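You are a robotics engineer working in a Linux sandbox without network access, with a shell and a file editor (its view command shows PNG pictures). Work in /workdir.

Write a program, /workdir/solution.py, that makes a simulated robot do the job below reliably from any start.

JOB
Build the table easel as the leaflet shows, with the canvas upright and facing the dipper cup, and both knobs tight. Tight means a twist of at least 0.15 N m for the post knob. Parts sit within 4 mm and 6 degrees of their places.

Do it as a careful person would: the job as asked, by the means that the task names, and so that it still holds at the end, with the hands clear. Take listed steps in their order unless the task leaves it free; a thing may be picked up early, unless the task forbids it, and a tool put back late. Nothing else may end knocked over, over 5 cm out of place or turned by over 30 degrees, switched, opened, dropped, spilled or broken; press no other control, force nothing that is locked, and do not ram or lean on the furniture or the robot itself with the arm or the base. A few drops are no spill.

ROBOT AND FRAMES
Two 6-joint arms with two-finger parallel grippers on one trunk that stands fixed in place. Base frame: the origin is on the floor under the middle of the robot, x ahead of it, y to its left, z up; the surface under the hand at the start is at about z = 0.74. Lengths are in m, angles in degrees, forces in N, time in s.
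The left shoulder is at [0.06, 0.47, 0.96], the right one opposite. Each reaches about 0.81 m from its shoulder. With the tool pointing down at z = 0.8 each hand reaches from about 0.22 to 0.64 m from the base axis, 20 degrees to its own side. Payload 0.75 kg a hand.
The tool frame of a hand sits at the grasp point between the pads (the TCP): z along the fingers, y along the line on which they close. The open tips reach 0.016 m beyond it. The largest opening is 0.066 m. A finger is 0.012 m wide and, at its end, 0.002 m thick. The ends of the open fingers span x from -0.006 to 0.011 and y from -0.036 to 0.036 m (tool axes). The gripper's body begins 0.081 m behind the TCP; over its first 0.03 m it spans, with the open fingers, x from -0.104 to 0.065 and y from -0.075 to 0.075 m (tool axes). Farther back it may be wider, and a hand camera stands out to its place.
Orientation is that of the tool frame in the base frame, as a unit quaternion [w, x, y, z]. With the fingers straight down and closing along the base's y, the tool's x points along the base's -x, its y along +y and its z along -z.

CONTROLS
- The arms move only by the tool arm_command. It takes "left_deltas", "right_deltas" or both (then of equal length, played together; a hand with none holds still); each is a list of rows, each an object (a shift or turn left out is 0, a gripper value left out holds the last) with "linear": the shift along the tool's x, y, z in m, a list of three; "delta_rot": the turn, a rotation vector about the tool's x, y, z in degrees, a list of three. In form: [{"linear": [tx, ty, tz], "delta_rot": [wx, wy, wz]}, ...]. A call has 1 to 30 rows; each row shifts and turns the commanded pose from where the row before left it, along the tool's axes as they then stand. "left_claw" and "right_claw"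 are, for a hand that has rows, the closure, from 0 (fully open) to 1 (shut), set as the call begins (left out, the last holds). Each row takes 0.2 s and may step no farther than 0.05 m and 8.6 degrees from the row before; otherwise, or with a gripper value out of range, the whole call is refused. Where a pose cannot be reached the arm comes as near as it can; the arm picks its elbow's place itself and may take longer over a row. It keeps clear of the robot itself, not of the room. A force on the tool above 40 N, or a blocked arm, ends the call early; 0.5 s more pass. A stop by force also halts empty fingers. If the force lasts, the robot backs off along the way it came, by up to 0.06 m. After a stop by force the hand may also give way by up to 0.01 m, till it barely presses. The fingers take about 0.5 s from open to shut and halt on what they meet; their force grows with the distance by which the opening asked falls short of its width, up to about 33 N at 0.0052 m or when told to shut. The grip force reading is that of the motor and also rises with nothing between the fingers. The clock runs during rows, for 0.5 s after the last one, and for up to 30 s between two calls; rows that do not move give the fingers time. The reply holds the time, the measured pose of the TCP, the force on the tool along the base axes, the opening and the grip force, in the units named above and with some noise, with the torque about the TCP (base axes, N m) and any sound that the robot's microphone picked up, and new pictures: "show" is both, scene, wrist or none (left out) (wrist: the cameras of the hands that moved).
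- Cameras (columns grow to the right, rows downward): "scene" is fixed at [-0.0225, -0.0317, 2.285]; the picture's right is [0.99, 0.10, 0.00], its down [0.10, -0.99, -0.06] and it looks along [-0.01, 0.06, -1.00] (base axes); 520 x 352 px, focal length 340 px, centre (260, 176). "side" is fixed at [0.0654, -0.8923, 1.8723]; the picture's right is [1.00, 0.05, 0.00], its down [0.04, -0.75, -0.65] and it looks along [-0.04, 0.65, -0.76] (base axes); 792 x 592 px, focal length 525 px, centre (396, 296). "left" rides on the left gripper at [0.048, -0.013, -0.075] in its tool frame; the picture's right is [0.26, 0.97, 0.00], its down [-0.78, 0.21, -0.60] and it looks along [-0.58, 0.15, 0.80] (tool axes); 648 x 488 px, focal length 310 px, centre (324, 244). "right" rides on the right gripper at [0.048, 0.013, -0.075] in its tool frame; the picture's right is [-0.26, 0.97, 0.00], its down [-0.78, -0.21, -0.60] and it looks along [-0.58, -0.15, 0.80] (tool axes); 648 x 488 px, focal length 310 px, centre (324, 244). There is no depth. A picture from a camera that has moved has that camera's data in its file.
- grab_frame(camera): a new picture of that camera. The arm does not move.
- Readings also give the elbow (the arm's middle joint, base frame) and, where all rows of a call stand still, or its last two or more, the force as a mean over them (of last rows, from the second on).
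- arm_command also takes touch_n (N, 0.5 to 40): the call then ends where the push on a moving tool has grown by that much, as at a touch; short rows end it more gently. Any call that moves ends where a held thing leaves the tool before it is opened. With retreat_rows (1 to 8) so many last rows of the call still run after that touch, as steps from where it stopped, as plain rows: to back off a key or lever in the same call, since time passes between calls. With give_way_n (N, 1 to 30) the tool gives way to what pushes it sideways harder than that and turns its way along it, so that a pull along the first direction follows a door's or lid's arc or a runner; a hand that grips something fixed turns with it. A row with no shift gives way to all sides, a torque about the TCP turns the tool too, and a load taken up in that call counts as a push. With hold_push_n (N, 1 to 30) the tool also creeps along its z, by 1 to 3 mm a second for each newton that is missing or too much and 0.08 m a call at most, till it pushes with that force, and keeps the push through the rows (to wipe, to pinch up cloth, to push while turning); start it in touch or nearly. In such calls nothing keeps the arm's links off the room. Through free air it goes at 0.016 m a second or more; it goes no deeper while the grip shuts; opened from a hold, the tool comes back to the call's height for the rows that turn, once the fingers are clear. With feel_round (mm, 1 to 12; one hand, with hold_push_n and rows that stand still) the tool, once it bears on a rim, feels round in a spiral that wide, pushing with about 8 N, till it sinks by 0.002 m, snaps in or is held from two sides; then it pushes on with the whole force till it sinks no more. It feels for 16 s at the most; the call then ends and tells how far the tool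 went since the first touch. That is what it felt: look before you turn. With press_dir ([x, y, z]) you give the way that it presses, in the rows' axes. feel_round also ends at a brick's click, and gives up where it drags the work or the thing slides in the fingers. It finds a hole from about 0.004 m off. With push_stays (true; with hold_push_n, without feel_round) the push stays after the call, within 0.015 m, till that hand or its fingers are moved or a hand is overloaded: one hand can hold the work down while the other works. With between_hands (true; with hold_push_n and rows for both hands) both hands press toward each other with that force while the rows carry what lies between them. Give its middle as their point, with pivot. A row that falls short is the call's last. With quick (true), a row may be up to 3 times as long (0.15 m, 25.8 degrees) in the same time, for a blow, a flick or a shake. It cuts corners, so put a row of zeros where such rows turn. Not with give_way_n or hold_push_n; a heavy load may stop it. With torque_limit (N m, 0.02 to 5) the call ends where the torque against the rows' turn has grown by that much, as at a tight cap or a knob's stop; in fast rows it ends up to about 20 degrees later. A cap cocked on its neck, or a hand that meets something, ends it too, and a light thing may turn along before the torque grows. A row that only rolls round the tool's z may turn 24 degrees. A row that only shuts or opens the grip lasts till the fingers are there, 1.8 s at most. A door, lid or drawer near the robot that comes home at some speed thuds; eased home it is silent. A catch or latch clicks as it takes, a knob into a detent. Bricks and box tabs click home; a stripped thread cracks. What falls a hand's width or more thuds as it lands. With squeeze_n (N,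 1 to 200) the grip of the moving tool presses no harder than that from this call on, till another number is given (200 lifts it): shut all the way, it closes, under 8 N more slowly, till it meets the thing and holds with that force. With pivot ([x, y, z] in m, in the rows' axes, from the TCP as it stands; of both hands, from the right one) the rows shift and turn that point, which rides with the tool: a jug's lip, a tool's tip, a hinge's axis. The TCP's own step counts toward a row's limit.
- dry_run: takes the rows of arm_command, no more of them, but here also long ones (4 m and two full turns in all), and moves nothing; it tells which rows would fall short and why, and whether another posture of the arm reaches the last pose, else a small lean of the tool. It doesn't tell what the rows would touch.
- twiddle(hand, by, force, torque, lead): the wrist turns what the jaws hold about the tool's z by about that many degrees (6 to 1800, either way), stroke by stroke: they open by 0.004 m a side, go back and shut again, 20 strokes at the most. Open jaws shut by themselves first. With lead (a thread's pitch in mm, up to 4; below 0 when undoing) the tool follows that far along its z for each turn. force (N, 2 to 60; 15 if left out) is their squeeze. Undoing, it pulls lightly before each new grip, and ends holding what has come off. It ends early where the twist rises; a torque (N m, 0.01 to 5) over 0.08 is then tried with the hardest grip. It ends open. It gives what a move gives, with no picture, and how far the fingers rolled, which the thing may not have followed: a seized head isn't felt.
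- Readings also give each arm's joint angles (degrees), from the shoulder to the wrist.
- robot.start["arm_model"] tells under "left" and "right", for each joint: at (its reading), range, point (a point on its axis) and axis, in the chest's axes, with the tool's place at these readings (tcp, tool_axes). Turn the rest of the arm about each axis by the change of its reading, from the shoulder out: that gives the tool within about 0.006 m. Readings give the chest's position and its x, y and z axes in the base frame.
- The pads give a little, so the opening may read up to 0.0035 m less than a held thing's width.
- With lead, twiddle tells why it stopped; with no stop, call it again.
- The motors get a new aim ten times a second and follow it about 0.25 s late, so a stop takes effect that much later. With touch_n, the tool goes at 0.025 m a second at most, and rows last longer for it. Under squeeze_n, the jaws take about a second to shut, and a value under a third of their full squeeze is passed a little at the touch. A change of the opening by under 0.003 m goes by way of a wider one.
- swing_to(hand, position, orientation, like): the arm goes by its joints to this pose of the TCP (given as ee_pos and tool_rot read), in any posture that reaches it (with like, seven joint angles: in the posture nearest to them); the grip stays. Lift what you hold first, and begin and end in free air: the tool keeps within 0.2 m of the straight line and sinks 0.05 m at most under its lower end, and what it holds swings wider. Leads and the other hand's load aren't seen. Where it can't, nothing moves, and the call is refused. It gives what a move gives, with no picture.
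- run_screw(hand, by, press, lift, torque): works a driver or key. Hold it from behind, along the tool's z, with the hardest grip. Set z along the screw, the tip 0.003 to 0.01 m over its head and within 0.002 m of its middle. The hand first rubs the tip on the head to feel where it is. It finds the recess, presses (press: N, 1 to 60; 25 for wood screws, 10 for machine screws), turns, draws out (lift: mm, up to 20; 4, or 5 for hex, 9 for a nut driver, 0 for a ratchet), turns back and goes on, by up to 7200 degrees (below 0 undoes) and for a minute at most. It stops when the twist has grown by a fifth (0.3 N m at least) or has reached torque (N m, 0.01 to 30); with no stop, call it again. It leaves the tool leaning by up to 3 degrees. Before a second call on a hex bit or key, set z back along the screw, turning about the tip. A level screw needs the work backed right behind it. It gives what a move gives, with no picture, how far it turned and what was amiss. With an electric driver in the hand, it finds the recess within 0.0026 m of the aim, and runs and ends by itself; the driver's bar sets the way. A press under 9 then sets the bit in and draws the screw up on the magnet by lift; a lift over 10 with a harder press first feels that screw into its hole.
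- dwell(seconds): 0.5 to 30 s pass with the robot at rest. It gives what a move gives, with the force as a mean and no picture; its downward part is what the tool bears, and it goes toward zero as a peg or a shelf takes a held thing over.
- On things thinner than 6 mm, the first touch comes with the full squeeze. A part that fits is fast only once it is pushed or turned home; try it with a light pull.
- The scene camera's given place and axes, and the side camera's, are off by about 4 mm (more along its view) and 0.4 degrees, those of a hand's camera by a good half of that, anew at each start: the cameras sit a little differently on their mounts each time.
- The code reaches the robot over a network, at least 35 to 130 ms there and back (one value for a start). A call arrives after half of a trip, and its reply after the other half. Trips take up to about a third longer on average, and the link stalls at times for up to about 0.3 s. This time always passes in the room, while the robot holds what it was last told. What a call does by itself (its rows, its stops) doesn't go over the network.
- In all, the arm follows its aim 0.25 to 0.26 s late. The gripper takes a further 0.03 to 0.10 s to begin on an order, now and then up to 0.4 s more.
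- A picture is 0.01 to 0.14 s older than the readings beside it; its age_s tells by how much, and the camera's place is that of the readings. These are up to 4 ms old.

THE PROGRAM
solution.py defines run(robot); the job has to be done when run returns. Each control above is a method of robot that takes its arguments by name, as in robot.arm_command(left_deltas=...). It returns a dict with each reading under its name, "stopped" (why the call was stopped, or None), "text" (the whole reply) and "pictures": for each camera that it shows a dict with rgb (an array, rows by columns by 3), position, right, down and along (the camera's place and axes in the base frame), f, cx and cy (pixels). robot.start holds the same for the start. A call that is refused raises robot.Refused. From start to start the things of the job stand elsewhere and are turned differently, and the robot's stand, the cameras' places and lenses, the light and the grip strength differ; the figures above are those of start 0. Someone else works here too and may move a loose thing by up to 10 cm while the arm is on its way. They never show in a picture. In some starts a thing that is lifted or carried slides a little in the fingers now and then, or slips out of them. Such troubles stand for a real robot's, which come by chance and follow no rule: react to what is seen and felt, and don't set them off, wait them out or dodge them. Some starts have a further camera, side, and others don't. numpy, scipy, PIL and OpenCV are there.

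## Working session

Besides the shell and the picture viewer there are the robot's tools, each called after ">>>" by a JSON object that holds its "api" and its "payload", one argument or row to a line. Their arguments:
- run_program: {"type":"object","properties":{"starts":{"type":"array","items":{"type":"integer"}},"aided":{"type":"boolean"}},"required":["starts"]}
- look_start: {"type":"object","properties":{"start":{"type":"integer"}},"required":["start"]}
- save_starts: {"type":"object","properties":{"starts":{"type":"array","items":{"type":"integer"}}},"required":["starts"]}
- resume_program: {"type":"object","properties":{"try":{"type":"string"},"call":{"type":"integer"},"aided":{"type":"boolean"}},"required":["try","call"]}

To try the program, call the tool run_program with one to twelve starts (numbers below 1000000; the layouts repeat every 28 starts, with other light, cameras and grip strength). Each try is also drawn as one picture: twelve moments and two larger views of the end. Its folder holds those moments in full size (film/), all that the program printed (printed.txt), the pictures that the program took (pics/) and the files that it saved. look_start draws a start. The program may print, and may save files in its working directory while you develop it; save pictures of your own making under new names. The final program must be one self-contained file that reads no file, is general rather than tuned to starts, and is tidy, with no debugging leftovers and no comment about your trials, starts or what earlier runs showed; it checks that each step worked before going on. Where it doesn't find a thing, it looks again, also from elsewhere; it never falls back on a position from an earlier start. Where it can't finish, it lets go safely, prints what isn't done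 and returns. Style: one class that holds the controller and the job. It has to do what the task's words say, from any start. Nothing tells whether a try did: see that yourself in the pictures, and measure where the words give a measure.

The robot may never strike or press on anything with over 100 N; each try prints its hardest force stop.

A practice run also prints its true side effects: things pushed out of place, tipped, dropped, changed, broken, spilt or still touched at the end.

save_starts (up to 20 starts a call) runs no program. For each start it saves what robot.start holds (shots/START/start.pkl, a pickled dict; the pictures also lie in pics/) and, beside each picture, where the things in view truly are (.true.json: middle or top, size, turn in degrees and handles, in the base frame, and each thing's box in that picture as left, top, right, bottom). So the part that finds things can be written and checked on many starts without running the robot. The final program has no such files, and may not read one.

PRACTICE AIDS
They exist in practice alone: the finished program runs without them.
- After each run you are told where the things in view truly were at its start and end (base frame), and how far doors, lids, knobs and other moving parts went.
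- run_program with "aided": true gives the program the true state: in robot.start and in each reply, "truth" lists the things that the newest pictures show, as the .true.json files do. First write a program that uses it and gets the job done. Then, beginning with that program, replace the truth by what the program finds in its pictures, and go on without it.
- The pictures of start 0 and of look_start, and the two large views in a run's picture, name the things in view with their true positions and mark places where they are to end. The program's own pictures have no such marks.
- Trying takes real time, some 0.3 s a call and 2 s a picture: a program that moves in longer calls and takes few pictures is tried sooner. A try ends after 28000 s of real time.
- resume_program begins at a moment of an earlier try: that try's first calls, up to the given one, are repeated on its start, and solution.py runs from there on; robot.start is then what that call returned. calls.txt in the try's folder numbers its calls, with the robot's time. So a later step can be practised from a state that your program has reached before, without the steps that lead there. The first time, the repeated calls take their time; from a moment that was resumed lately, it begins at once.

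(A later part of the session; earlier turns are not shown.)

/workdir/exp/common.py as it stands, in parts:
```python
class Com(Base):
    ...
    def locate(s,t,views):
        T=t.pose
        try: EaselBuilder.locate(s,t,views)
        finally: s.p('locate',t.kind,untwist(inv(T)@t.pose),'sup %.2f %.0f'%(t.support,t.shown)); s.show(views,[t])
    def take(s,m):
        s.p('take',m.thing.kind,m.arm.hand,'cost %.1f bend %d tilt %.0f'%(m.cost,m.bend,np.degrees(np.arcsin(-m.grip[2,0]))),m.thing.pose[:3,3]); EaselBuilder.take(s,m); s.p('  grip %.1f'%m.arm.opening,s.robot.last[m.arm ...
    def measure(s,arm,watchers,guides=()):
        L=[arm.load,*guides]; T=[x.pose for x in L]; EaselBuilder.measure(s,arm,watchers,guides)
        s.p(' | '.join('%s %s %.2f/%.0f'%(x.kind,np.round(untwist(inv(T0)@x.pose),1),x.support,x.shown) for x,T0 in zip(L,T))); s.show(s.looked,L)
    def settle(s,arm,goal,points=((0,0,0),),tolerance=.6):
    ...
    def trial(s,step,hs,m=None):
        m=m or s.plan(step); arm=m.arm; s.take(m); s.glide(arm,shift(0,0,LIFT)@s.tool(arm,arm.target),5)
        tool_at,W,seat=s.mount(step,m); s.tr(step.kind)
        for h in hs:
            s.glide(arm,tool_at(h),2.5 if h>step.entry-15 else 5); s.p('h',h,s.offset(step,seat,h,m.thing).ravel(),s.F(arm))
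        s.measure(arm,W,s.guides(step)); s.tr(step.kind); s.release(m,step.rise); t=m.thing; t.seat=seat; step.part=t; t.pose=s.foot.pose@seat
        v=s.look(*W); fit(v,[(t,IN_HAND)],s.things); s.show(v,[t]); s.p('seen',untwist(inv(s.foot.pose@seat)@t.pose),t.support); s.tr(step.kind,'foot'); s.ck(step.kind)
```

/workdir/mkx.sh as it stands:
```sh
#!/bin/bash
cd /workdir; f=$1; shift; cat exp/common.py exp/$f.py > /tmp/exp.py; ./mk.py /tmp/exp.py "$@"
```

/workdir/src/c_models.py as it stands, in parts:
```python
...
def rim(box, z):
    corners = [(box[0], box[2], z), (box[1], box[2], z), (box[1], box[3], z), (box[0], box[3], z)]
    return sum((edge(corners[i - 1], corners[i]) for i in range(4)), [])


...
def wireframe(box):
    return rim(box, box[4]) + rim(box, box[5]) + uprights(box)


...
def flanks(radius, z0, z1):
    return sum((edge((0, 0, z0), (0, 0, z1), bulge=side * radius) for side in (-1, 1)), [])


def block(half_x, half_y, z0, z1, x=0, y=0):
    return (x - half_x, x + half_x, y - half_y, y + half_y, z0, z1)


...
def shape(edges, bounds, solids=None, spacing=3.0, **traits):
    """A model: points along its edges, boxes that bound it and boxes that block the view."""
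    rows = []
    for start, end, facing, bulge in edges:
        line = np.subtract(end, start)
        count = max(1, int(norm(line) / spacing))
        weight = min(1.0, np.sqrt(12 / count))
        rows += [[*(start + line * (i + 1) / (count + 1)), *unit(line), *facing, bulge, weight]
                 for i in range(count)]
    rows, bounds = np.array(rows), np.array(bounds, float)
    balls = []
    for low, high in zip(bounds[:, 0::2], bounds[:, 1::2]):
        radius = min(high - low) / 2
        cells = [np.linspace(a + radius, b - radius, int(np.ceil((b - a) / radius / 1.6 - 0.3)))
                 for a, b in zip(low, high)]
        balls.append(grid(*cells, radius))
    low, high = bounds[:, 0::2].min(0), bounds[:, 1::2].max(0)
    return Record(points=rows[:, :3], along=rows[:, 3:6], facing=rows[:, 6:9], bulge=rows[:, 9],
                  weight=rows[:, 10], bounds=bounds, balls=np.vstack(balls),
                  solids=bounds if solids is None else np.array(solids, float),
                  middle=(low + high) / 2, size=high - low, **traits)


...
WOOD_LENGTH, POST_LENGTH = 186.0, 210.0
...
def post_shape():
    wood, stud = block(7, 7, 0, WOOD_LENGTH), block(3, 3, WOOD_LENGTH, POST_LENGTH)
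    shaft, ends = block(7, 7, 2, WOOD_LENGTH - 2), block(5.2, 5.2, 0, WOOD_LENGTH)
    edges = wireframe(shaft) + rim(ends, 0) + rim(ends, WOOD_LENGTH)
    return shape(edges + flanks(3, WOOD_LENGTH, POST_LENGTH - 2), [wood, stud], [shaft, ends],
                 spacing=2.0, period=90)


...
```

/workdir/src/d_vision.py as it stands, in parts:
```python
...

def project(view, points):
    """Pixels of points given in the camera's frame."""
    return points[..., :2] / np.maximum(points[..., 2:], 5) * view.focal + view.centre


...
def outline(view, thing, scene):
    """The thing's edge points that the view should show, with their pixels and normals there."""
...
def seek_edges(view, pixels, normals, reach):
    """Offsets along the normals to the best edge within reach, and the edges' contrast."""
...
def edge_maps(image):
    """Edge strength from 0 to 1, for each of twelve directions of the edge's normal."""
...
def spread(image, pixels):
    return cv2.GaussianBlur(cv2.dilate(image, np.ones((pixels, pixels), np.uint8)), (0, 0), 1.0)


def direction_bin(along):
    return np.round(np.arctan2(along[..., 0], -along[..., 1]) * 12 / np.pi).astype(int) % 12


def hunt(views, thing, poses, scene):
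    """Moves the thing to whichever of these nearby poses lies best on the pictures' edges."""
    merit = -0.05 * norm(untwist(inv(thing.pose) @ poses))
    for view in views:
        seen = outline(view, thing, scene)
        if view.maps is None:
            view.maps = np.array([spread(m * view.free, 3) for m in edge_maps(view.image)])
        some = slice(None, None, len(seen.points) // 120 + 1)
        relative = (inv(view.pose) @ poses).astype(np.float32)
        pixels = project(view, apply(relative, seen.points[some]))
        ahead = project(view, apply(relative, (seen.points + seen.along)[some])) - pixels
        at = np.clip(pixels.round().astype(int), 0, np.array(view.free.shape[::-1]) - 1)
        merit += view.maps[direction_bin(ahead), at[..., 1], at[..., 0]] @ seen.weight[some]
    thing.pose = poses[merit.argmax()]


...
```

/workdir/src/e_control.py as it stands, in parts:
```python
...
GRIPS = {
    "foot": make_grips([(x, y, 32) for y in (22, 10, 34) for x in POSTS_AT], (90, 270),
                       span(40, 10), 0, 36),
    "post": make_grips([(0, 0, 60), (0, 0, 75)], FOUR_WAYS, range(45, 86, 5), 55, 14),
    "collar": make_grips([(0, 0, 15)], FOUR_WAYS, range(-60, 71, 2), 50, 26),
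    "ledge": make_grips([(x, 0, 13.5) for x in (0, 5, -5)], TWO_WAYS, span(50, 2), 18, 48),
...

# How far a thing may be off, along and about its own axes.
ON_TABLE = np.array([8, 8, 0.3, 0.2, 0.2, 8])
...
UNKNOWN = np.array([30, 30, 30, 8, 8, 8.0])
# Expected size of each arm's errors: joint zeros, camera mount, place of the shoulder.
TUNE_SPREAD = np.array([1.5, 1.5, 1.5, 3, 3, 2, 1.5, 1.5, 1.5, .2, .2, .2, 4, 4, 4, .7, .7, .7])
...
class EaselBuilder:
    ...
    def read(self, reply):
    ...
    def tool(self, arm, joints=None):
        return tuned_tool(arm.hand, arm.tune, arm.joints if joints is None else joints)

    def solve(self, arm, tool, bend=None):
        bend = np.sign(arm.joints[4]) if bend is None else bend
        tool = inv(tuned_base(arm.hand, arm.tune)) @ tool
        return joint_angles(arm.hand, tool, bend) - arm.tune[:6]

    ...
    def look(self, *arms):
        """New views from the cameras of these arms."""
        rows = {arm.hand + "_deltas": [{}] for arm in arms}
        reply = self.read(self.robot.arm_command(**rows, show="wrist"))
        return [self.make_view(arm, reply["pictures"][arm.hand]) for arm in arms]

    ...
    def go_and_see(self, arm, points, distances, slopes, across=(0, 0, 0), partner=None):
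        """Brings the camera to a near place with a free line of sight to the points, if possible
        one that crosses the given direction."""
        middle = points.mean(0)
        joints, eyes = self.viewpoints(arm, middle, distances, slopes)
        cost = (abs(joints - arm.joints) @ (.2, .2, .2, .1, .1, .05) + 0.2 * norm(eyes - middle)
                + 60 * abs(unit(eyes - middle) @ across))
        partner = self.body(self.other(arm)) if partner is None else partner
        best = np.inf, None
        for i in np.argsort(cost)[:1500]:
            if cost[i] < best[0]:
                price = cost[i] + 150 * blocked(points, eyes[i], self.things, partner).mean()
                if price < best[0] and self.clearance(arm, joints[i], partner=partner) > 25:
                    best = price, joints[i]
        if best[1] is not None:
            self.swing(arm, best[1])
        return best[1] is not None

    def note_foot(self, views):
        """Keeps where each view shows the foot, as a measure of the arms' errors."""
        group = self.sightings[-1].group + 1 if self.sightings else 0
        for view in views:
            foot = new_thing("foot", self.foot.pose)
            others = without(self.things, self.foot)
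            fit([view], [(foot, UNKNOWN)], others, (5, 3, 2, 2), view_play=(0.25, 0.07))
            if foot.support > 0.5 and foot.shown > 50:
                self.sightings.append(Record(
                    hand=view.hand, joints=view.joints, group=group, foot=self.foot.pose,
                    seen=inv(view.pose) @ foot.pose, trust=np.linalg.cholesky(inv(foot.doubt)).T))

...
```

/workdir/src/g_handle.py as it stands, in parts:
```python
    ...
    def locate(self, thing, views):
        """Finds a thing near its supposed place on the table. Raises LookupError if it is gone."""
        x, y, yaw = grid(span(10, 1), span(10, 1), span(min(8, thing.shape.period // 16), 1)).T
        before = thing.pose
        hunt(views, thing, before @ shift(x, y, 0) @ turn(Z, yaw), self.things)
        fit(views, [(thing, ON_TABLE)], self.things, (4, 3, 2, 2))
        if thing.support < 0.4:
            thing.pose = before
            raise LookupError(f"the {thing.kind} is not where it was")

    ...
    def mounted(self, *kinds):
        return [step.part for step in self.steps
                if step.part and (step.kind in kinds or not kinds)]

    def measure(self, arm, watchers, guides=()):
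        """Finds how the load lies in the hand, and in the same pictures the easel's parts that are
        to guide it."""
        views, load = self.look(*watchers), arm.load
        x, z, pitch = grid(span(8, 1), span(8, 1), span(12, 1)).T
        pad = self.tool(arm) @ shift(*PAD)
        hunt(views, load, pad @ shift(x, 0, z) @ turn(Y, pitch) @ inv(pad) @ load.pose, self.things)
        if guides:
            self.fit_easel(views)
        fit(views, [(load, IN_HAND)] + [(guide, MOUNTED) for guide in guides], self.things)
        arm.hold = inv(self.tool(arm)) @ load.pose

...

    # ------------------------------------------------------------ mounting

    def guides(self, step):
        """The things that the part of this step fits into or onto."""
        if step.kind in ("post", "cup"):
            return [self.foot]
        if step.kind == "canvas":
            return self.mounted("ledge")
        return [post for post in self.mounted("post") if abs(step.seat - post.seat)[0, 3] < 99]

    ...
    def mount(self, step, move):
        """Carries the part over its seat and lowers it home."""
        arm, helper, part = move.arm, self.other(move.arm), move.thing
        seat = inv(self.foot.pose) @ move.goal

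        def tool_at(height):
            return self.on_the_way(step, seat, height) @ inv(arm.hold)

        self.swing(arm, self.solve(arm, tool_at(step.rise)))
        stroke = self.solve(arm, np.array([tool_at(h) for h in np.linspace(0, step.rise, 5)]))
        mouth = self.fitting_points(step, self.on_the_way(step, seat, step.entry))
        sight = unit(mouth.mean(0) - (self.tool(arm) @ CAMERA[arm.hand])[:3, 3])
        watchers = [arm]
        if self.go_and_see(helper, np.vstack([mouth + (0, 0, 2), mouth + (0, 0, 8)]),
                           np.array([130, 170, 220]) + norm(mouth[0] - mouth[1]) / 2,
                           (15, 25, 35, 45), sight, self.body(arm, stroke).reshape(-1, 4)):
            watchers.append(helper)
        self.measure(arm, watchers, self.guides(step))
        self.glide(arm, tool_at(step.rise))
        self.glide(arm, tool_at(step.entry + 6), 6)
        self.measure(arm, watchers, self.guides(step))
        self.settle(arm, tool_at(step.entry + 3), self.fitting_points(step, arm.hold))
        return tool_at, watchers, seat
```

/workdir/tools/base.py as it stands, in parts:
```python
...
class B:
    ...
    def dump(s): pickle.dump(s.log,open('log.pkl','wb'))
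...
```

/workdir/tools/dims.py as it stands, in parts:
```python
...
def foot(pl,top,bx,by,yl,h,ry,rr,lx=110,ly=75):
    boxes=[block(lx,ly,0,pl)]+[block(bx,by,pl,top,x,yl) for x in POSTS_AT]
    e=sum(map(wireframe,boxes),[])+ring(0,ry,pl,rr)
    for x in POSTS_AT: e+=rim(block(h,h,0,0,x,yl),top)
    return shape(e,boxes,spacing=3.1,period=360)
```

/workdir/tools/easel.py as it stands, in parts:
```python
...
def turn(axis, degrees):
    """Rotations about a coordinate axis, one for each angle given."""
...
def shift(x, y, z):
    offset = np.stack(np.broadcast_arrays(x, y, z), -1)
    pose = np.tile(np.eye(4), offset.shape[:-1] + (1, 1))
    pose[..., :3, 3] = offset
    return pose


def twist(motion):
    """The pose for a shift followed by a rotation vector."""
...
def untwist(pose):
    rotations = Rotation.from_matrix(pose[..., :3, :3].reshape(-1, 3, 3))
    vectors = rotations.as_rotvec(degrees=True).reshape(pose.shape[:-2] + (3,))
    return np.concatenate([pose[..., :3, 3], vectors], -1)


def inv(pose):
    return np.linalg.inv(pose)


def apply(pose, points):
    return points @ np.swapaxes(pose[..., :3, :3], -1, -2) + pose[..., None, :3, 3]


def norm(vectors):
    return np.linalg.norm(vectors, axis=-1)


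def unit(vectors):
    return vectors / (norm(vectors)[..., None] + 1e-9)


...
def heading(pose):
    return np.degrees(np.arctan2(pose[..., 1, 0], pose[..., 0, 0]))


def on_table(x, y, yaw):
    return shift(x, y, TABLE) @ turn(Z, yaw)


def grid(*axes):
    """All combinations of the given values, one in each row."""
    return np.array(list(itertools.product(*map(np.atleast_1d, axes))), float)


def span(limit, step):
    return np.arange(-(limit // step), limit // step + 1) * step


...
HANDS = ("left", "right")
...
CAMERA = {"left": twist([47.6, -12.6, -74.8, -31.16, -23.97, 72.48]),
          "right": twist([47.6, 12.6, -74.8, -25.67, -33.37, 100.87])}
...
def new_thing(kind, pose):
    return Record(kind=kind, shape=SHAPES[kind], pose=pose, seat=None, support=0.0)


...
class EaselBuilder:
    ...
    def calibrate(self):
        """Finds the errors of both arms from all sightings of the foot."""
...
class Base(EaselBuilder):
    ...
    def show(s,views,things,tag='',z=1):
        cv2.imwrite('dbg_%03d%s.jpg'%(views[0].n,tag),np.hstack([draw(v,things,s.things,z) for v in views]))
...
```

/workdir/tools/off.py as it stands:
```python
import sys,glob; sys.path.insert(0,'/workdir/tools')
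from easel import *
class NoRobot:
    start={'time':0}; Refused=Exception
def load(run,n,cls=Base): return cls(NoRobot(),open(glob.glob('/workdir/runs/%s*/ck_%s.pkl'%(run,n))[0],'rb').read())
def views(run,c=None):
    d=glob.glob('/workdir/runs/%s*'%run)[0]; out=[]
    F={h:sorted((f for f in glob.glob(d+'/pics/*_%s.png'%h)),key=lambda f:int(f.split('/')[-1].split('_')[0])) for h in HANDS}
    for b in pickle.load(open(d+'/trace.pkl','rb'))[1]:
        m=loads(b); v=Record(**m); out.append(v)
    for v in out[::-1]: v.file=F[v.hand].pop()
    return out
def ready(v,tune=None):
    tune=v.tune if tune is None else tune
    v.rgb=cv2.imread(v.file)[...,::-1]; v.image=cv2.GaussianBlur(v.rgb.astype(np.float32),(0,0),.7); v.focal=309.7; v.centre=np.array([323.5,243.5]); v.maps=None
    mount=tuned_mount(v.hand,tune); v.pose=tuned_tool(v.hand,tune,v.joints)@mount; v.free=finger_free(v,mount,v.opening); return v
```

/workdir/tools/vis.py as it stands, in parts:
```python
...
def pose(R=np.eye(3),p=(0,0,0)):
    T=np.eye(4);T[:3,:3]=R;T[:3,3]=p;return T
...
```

View /workdir/view/a.png

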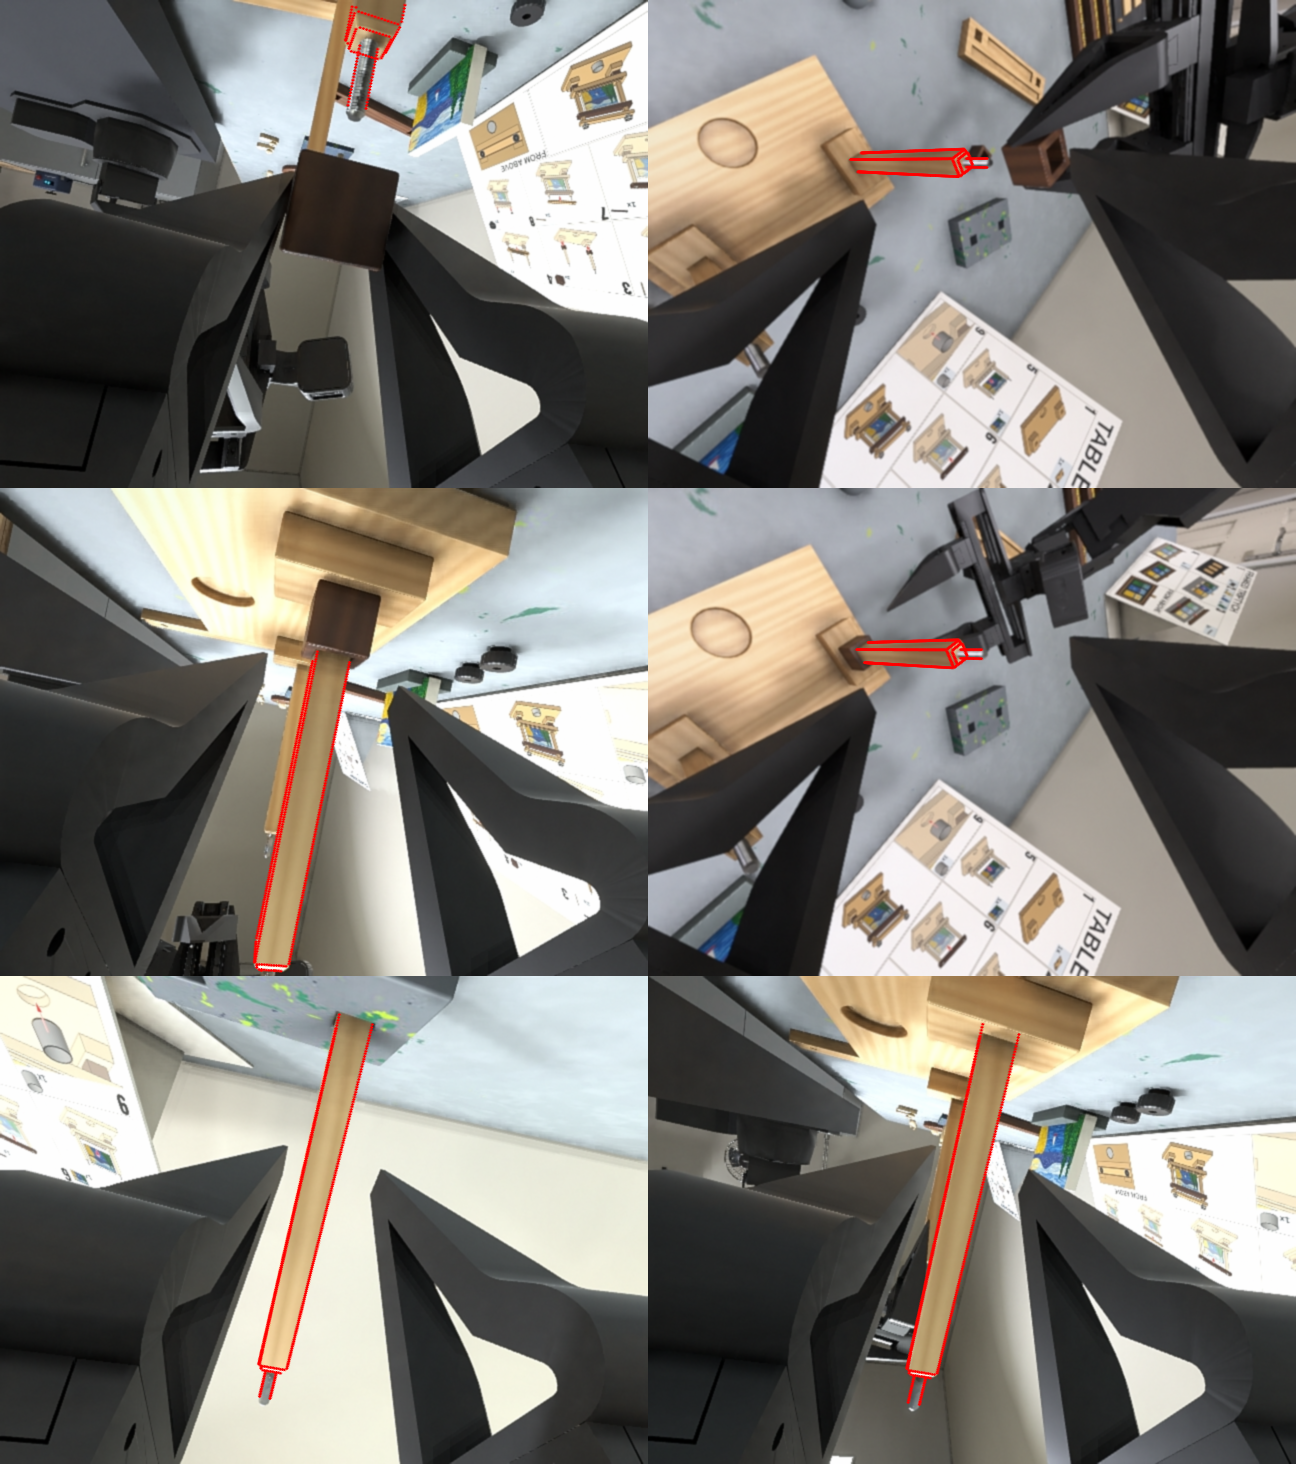

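```bash
cd /workdir && python3 - <<'E'
p='src/c_models.py'; s=open(p).read()
s=s.replace("weight = min(1.0, np.sqrt(12 / count))","weight = min(1.0, (6 / count) ** 0.8)")
s=s.replace('''    shaft, ends = block(7, 7, 2, WOOD_LENGTH - 2), block(5.2, 5.2, 0, WOOD_LENGTH)
    edges = wireframe(shaft) + rim(ends, 0) + rim(ends, WOOD_LENGTH)
    return shape(edges + flanks(3, WOOD_LENGTH, POST_LENGTH - 2), [wood, stud], [shaft, ends],
                 spacing=2.0, period=90)''','''    shaft, ends = block(7, 7, 2, WOOD_LENGTH - 3.3), block(5.6, 5.6, 0, WOOD_LENGTH)
    edges = wireframe(shaft) + rim(ends, 0) + rim(ends, WOOD_LENGTH)
    return shape(edges + flanks(2.85, WOOD_LENGTH, POST_LENGTH - 3), [wood, stud], [shaft, ends],
                 spacing=2.0, period=90)''')
open(p,'w').write(s)

p='src/d_vision.py'; s=open(p).read()
i=s.index('def hunt(')
s=s[:i]+'''def hunt(views, things, frame, motions, scene):
    """Of these small motions in the given frame, the one that lays the things best on the
    pictures' edges."""
    moves = frame @ twist(motions) @ inv(frame)
    merit = -0.05 * norm(motions)
    for view, thing in itertools.product(views, things):
        seen = outline(view, thing, scene)
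        if view.maps is None:
            view.maps = np.array([spread(m * view.free, 3) for m in edge_maps(view.image)])
        stride = len(seen.points) // 150 + 1
        points, along = seen.points[::stride], seen.along[::stride]
        relative = (inv(view.pose) @ moves @ thing.pose).astype(np.float32)
        pixels = project(view, apply(relative, points))
        ahead = project(view, apply(relative, points + along)) - pixels
        at = np.clip(pixels.round().astype(int), 0, np.array(view.free.shape[::-1]) - 1)
        merit += view.maps[direction_bin(ahead), at[..., 1], at[..., 0]] @ seen.weight[::stride] * stride
    return moves[merit.argmax()]


def carried_over(pose):
    """The matrix that turns a small motion of a frame into that of another frame at this pose."""
    back = pose[:3, :3].T
    lever = np.radians(back @ np.cross(pose[:3, 3], np.eye(3)))
    return np.block([[back, lever], [0 * back, back]])


def fit(views, loose, scene, reaches=(5, 4, 3, 2, 2), view_play=None):
    """Lays the things' edges on the pictures. `loose` pairs each thing with its play, that is how
    far it may be off along and about its own axes: off its seat if the foot comes first, else off
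    its present pose. Sets each thing's `support`, the share of its edges that were found, and
    `doubt`, the covariance of its pose."""
    items = [thing for thing, _ in loose] + list(views)
    play = np.concatenate([play for _, play in loose] + list(view_play or [STEADY] * len(views)))
    seated = [i for i, (thing, _) in enumerate(loose)
              if thing.seat is not None and items[0].kind == "foot"]
    expected = np.array([item.pose for item in items])
    for reach in reaches:
        marks = []
        for i, j in itertools.product(range(len(loose)), range(len(loose), len(items))):
            seen = outline(items[j], items[i], scene)
            if len(seen.points):
                offsets, contrast = seek_edges(items[j], seen.pixels, seen.normals, reach)
                seen.pixels += offsets[:, None] * seen.normals
                seen.clear = np.clip(contrast / 0.07, 0, 1) ** 2
                marks.append((i, j, seen))
        for _ in range(3):
            ties = np.eye(len(play))
            for i in seated:
                expected[i] = items[0].pose @ items[i].seat
                ties[6 * i:6 * i + 6, :6] = -carried_over(items[i].seat)
            strain = untwist(inv(expected) @ np.array([item.pose for item in items])).ravel()
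            normal, pull = ties.T @ (ties / play[:, None] ** 2), -ties.T @ (strain / play ** 2)
            for i, j, seen in marks:
                view, relative = items[j], inv(items[j].pose) @ items[i].pose
                points = apply(relative, seen.points)
                seen.error = ((seen.pixels - project(view, points)) * seen.normals).sum(1)
                slant = (seen.normals * points[:, :2]).sum(1) / points[:, 2]
                push = np.c_[seen.normals, -slant] * view.focal / points[:, 2:]
                local = push @ relative[:3, :3]
                rates = np.c_[local, np.radians(np.cross(seen.points, local)),
                              -push, -np.radians(np.cross(points, push))]
                weight = seen.weight * seen.clear / (1 + (seen.error / (0.3 * reach)) ** 2)
                at = np.r_[6 * i:6 * i + 6, 6 * j:6 * j + 6]
                normal[np.ix_(at, at)] += rates.T @ (rates * weight[:, None])
                pull[at] += rates.T @ (weight * seen.error)
            for item, step in zip(items, np.linalg.solve(normal, pull).reshape(-1, 6)):
                item.pose = item.pose @ twist(step)
    doubt = inv(normal)
    for i, (thing, _) in enumerate(loose):
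        own = [seen for k, _, seen in marks if k == i]
        thing.shown = sum(seen.weight.sum() for seen in own)
        found = sum(seen.weight @ (seen.clear * (abs(seen.error) < 1.2)) for seen in own)
        thing.support = found / (thing.shown + 2)
        thing.doubt = doubt[6 * i:6 * i + 6, 6 * i:6 * i + 6]
'''
s=s.replace('''def project(view''','''# How far a camera or a thing may be off, along and about its own axes.
STEADY = np.repeat([0.25, 0.07], 3)
ADRIFT = np.repeat([2.0, 0.4], 3)
IN_HAND = np.repeat([2.0, 2.0], 3)
UNKNOWN = np.repeat([30.0, 8.0], 3)
ON_TABLE = np.array([8, 8, 0.7, 0.2, 0.2, 8])
ON_SITE = np.array([3, 3, 1.5, 0.4, 0.4, 1.5])
MOUNTED = np.array([0.4, 0.4, 0.5, 0.4, 0.4, 1.5])


def project(view''')
open(p,'w').write(s)

p='src/e_control.py'; s=open(p).read()
i=s.index('# How far a thing may'); j=s.index('# Expected size')
s=s[:i]+s[j:]
s=s.replace(", view_play=(0.25, 0.07))",")")
s=s.replace('''                + 60 * abs(unit(eyes - middle) @ across))''','''                + 80 * abs(unit((eyes - middle) * (1, 1, 0)) @ across))''')
open(p,'w').write(s)

p='src/g_handle.py'; s=open(p).read()
s=s.replace('''        x, y, yaw = grid(span(10, 1), span(10, 1), span(min(8, thing.shape.period // 16), 1)).T
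        before = thing.pose
        hunt(views, thing, before @ shift(x, y, 0) @ turn(Z, yaw), self.things)
''','''        motions = grid(span(8, 1), span(8, 1), 0, 0, 0, span(min(6, thing.shape.period // 16), 1))
        before = thing.pose
        thing.pose = hunt(views, [thing], before, motions, self.things) @ before
''')
i=s.index('    def measure('); j=s.index('    # ------------------------------------------------------------ mounting')
s=s[:i]+'''    def measure(self, arm, watchers):
        """Finds how the load lies in the hand and how the easel stands, as that hand sees them."""
        views, load = self.look(*watchers), arm.load
        fit(views[:1], [(load, IN_HAND)], self.things, (8, 5, 3, 2))
        self.fit_easel(views, load)
        arm.hold = inv(self.tool(arm)) @ load.pose

    def fit_easel(self, views, *others):
        """Finds the foot, the mounted parts and the other things, as the first camera sees them."""
        easel, sideways = [self.foot, *self.mounted()], grid(span(6, .5), span(6, .5), 0, 0, 0, 0)
        self.set_easel(on_table(*self.foot.pose[:2, 3], heading(self.foot.pose)))
        self.set_easel(hunt(views[:1], easel, views[0].pose, sideways, self.things) @ self.foot.pose)
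        for view in views[1:]:
            error = hunt([view], easel + list(others), view.pose, sideways, self.things)
            view.pose = inv(error) @ view.pose
        loose = [(self.foot, ON_SITE)] + [(part, MOUNTED) for part in easel[1:]]
        fit(views, loose + [(thing, IN_HAND) for thing in others], self.things,
            view_play=[STEADY, ADRIFT][:len(views)])

    def set_easel(self, pose):
        self.foot.pose = pose
        for part in self.mounted():
            part.pose = pose @ part.seat

'''+s[j:]
s=s.replace("self.measure(arm, watchers, self.guides(step))","self.measure(arm, watchers)")
s=s.replace('''        sight = unit(mouth.mean(0) - (self.tool(arm) @ CAMERA[arm.hand])[:3, 3])
''','''        sight = unit(mouth.mean(0) - (tool_at(step.entry) @ CAMERA[arm.hand])[:3, 3])
''')
open(p,'w').write(s)
p='exp/common.py'; s=open(p).read()
s=s.replace('''    def measure(s,arm,watchers,guides=()):
        L=[arm.load,*guides]; T=[x.pose for x in L]; EaselBuilder.measure(s,arm,watchers,guides)
        s.p(' | '.join('%s %s %.2f/%.0f'%(x.kind,np.round(untwist(inv(T0)@x.pose),1),x.support,x.shown) for x,T0 in zip(L,T))); s.show(s.looked,L)''','''    def fit_easel(s,views,*others):
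        F=s.foot.pose; EaselBuilder.fit_easel(s,views,*others); L=[s.foot,*s.mounted()]
        f=lambda T:' '.join('%.1f'%x for x in untwist(T))
        s.p('  foot',f(inv(F)@s.foot.pose),' '.join('%s %.2f/%.0f'%(x.kind,x.support,x.shown) for x in L+list(others)),'| '.join(f(inv(s.foot.pose@x.seat)@x.pose) for x in s.mounted('post'))); s.show(views,L+list(others))
    def measure(s,arm,watchers):
        H=arm.hold; EaselBuilder.measure(s,arm,watchers); s.p('  hold',untwist(inv(H)@arm.hold).round(1))''')
s=s.replace("s.measure(arm,W,s.guides(step))","s.measure(arm,W)")
open(p,'w').write(s)
E
./mk.py; cat > /tmp/c4.py <<'E'
from off import *
exec(open('/workdir/exp/common.py').read())
T=turn(Z,30)@shift(80,22,10)@turn(X,10); d=np.array([.1,.2,.3,.1,-.2,.3]); print(untwist(inv(T)@twist(d)@T),carried_over(T)@d)
c=load('023',212,Com); tune=pickle.load(open('/tmp/tune2.pkl','rb'))
for h in HANDS: c.arms[h].tune=tune[h]
V={(v.n,v.hand):v for v in views('023')}
col=c.steps[2].part; c.steps[2].part=None; col.seat=None; arm=c.arms['left']; arm.load=col
G=GRIPS['collar']; k=np.argmin(norm(untwist(G.tool@arm.hold))); arm.hold=inv(G.tool[k]); print(untwist(G.tool[k]))
import os; os.chdir('/tmp')
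for n in(194,197):
    vs=[ready(V[n,h],tune[h]) for h in HANDS]; arm.joints=vs[0].joints; col.pose=c.tool(arm)@arm.hold; c.look=lambda *a:vs
    t=time.time(); c.measure(arm,[]); print(time.time()-t,col.pose[:3,3],(c.mounted('post')[1].pose@[0,0,186,1])[:3],untwist(inv(ready(Record(**vars(vs[1])),tune['right']).pose)@vs[1].pose))
cv2.imwrite('/workdir/view/a.png',np.vstack([cv2.imread('dbg_%d.jpg'%n) for n in(194,197)]))
E
./py /tmp/c4.py
```

```text
[ 0.03  0.64  0.5  -0.01 -0.17  0.33] [ 0.03  0.64  0.5  -0.01 -0.17  0.33]
[ -3.5    0.    20.72   0.   122.     0.  ]
[212 0s]   foot 3.0 -0.5 -1.9 0.0 -0.5 0.3 foot 0.89/108 post 0.88/22 post 0.69/119 collar 0.61/86 -0.0 0.1 -0.0 -0.1 -0.0 0.4| -0.0 -0.1 0.2 0.2 -0.2 -0.2
[212 0s]   hold [ 0.4  0.4  0.7 -0.6  1.6  0.3]
0.8441588878631592 [366.15  86.87 976.79] [367.85  81.65 935.03] [-4.18  3.02  0.02 -0.02  0.22 -0.22]
[212 0s]   foot -0.2 0.1 -0.3 -0.1 0.5 -0.1 foot 0.90/120 post 0.85/22 post 0.64/61 collar 0.72/93 -0.1 0.1 0.0 -0.1 -0.1 0.4| -0.0 -0.1 0.3 0.1 -0.2 -0.7
[212 0s]   hold [ 0.7  0.1  0.9 -0.  -4.4  0.4]
0.836519718170166 [365.27  76.78 942.18] [368.23  79.92 935.35] [-5.84  4.92 -0.74  0.07  0.5   0.11]
```

View /workdir/view/a.png

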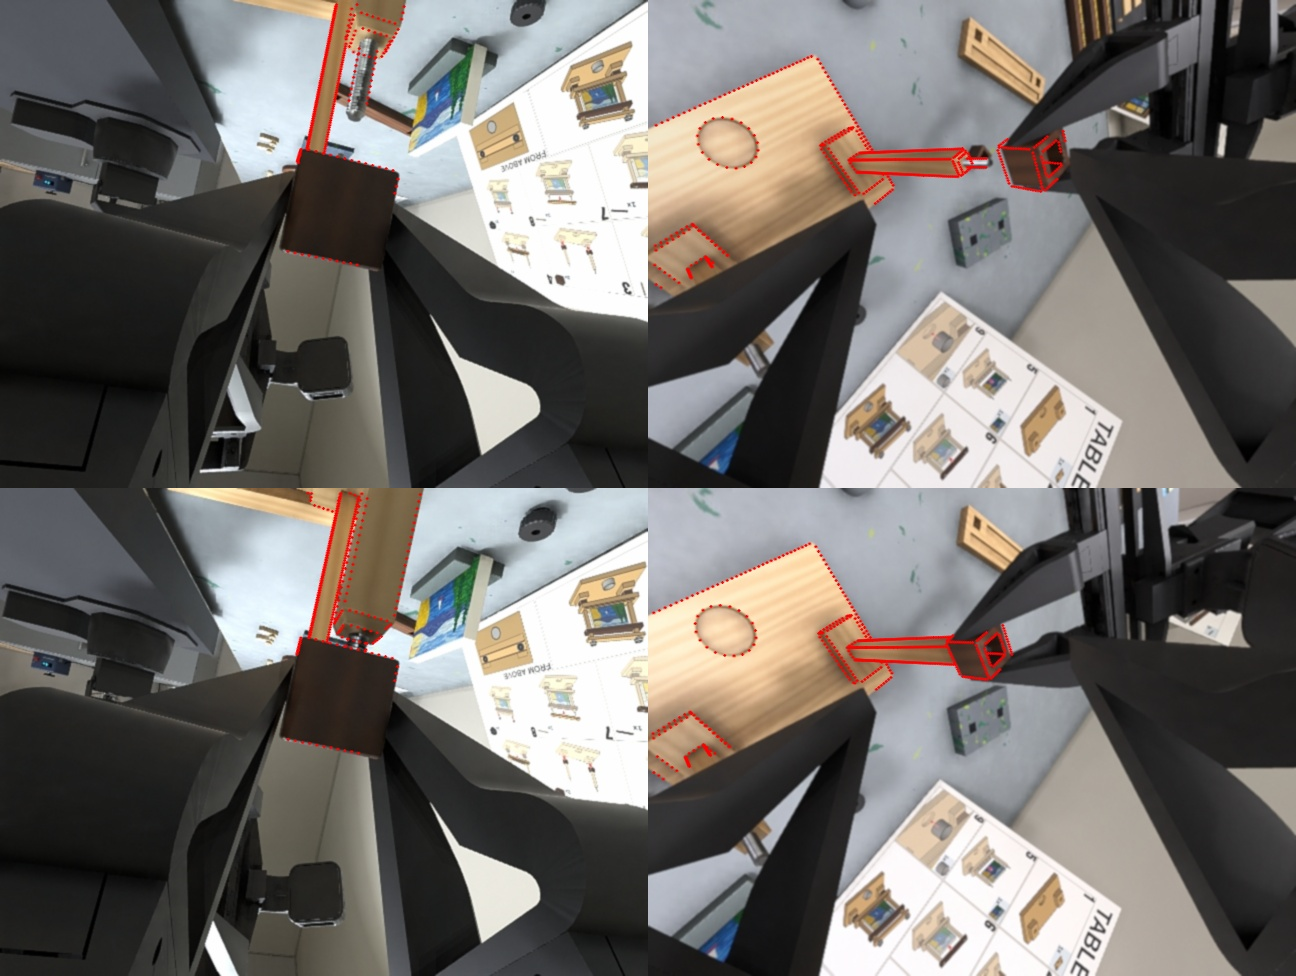

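```bash
cd /workdir && cat > /tmp/c5.py <<'E'
from off import *
tune=pickle.load(open('/tmp/tune2.pkl','rb')); S=[]
for r in('013','021','022','023'):
  for v in views(r):
    if r=='021' and v.n<136: continue
    ready(v,tune[v.hand]); T=[new_thing(k,p) for k,p in v.things]; f=[t for t in T if t.kind=='foot'][0]
    g=0 if r=='013' else 2 if (r=='023' and v.n>200) else 1
    f.pose=F0=[on_table(373.63,49.33,-102.81),on_table(347,4.3,-89.3),on_table(347,2.2,-89.6)][g]; L=[f]
    if g:
        for t in T:
            if t.kind=='post' and t.pose[0,3]<400 and (t.pose[2,3]<756 or r=='021'): t.seat=shift(80 if t.pose[1,3]<0 else -80,22,10); t.pose=f.pose@t.seat; L.append(t)
    M=hunt([v],L,v.pose,grid(span(7,.5),span(7,.5),0,0,0,0),T)
    for t in L: t.pose=M@t.pose
    fit([v],[(f,np.repeat([8,2.],3) if g else UNKNOWN)]+[(t,MOUNTED*(1,1,1,.3,.3,1)) for t in L[1:]],T,(6,4,3,2,2))
    sh=sum(t.shown for t in L); sup=sum(t.shown*t.support for t in L)/(sh+1e-9)
    print(r,v.n,v.hand,v.joints.round(),'%.2f %.0f'%(sup,sh),untwist(inv(F0)@f.pose))
    if sup>.45 and sh>30: S.append(Record(hand=v.hand,joints=v.joints,group=g,foot=F0,seen=inv(v.pose)@f.pose,trust=np.linalg.cholesky(inv(f.doubt)).T,n=(r,v.n)))
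pickle.dump(S,open('/tmp/S.pkl','wb'))
c=load('013',72); c.sightings=S; print(c.calibrate())
for h in HANDS: print(c.arms[h].tune,'\n',tune[h])
E
./py /tmp/c5.py
```

```text
013 7 left [58.  2. 99. -2. 71. -2.] 0.90 153 [-0.4  -0.22  0.02  0.08 -0.02 -0.11]
013 10 left [ 45. -11. 121.  17.  31. 156.] 0.77 144 [-0.06  0.35 -0.24  0.28 -0.14  0.04]
013 14 left [ 32.  44.  38.  33.  98. 116.] 0.77 164 [ 0.82  0.54  0.38  0.14 -0.3   0.18]
013 18 left [  36.   43.   36.   10.  100. -140.] 0.76 159 [ 0.56 -0.   -0.36  0.04 -0.22  0.15]
013 23 left [  42.   37.   43. -160.  -94.  -58.] 0.86 155 [-0.29  0.07 -0.54  0.22  0.17  0.  ]
013 27 left [  44.  -11.  122. -150.  -34.  -67.] 0.81 152 [-0.06  0.52 -0.51  0.42 -0.22 -0.09]
013 33 left [ 64. -10. 120. 159. -33.   2.] 0.80 159 [-0.09 -0.37  0.31  0.13  0.09  0.01]
013 36 left [ 69.  21.  72. 160. -93. 148.] 0.88 157 [ 0.47  0.07  0.19 -0.11 -0.01 -0.12]
013 43 right [53. 16. 82. 13. 73.  2.] 0.86 155 [-0.15 -0.28  0.42  0.14 -0.02  0.04]
013 46 right [ 74.  39.  44. -18.  81. 161.] 0.74 157 [-0.04  0.39  0.07  0.57 -0.31 -0.12]
013 51 right [  64.   41.   35.  -12.   87. -162.] 0.85 125 [-0.12  0.21 -0.28 -0.27 -0.49  0.06]
013 54 right [  69.    4.  105.  -27.   35. -154.] 0.85 144 [ 0.28  0.09 -0.18  0.24  0.08  0.04]
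013 57 right [  52.    3.  106. -162.  -33.  -34.] 0.76 159 [-1.18  0.02 -1.5  -0.15  0.87  0.07]
013 60 right [  45.   32.   56. -155.  -92. -153.] 0.68 146 [-0.27  0.74 -1.44  0.16  0.57  0.1 ]
013 66 right [ 67.  38.  42. 160. -93.  81.] 0.75 146 [-0.05  0.11 -0.17 -0.08 -0.06 -0.06]
013 69 right [ 69.   4. 105. 152. -36.  27.] 0.83 163 [-0.36  0.01 -0.82  0.18  0.39  0.08]
021 136 left [ 45.  40. 100. -67. -41.  40.] 0.67 93 [-0.37 -0.47 -0.39  0.15  0.13  0.41]
021 136 right [ 76.  16. 121. -62.  41.  92.] 0.86 166 [0.47 1.06 1.49 0.52 0.11 0.03]
022 142 left [ 26.  30. 125.  14. -39.  -6.] 0.00 0 [ 0. -0.  0.  0.  0. -0.]
022 155 left [ 33.  27. 118. -75. -49.  37.] 0.78 39 [ 0.42 -0.24 -0.16  0.05  0.31  0.38]
022 155 right [ 65.  30.  85. -13.  44. -16.] 0.84 82 [-0.42 -1.49 -1.09  0.27  0.77  0.04]
022 158 left [ 34.  30. 118. -70. -48.  34.] 0.74 46 [ 1.11  0.15 -0.61  0.02 -0.   -0.05]
022 158 right [ 65.  30.  85. -13.  44. -16.] 0.84 76 [-0.38 -1.31 -0.98  0.31  0.89  0.09]
022 166 left [ 34.  36. 117. -67. -50.  28.] 0.70 102 [-0.4  -0.16 -0.15  0.37  0.23  0.08]
022 166 right [ 65.  30.  86. -13.  44. -16.] 0.83 138 [-0.24 -1.36 -0.82 -0.03  0.89  0.02]
022 169 left [ 27.  29. 125. -74. -53.  29.] 0.70 158 [-0.31 -0.07  0.06  0.22  0.1   0.2 ]
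022 169 right [ 65.  30.  86. -14.  44. -16.] 0.78 140 [-0.07 -1.08 -0.81  0.38  0.58  0.  ]
022 181 left [   1.   31.  127.   96.   50. -151.] 0.79 71 [-0.62 -0.14  0.9   0.46 -0.39  0.05]
023 180 left [  14.   49.   80.   38.   92. -143.] 0.83 82 [-0.38 -0.46  0.98 -0.19 -0.42 -0.07]
023 194 left [ 37.   9. 106.  60.  47. -89.] 0.83 72 [ 0.14 -0.38  0.3  -0.    0.22  0.13]
023 194 right [50. 13. 92. 42. 45. 31.] 0.79 176 [ 0.08 -2.92  1.09 -0.52 -0.47 -0.05]
023 197 left [ 37.  13. 109.  69.  44. -98.] 0.76 63 [ 0.75 -0.41 -0.04 -0.01  0.34  0.02]
023 197 right [50. 13. 92. 43. 45. 31.] 0.84 136 [-0.23 -2.98  0.52 -0.24  0.05  0.03]
023 209 left [  37.   35.  113.  100.   40. -139.] 0.61 115 [-0.34  0.59  0.34  0.18  0.24  0.06]
023 209 right [50. 13. 92. 43. 45. 31.] 0.69 157 [-0.05 -1.69  0.58 -0.11 -0.06 -0.  ]
023 212 left [  31.   26.  120.   94.   44. -137.] 0.75 184 [ 0.34  0.38  0.25  0.07 -0.06  0.01]
023 212 right [50. 13. 92. 43. 45. 31.] 0.79 162 [ 0.15 -1.61  0.74 -0.39 -0.22 -0.13]
[1.18 0.82 2.09 1.11 1.54 1.36 0.63 1.11 1.04 1.48 1.87 1.04 2.32 1.91 0.98 1.73 0.99 1.89 0.99 1.5  0.98 1.66 2.13 2.61 0.84 1.39 2.25 2.9  0.88 1.74 1.49 0.8  1.96 0.73 1.67 1.23]
[ 0.01 -0.61 -0.27 -0.36 -1.28 -0.6  -1.2  -2.8   1.14 -0.1  -0.06 -0.01 -0.3   1.    0.99  0.12  0.73 -0.  ] 
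 [ 0.17 -0.39 -0.36 -0.29 -1.26 -0.72 -1.2  -2.2   0.83 -0.04 -0.02  0.02 -0.28  2.04  1.4   0.15  0.55 -0.04]
[-0.65 -0.64 -0.11  2.97 -2.28 -1.13  1.29  0.76  0.82  0.15 -0.   -0.04  0.28 -0.99  2.53 -0.31  0.6  -0.14] 
 [-0.47 -0.15 -0.14  2.98 -2.28 -0.55  1.63  0.03  1.09  0.01  0.04 -0.01  0.28 -2.03  3.31 -0.03  0.19 -0.1 ]
```

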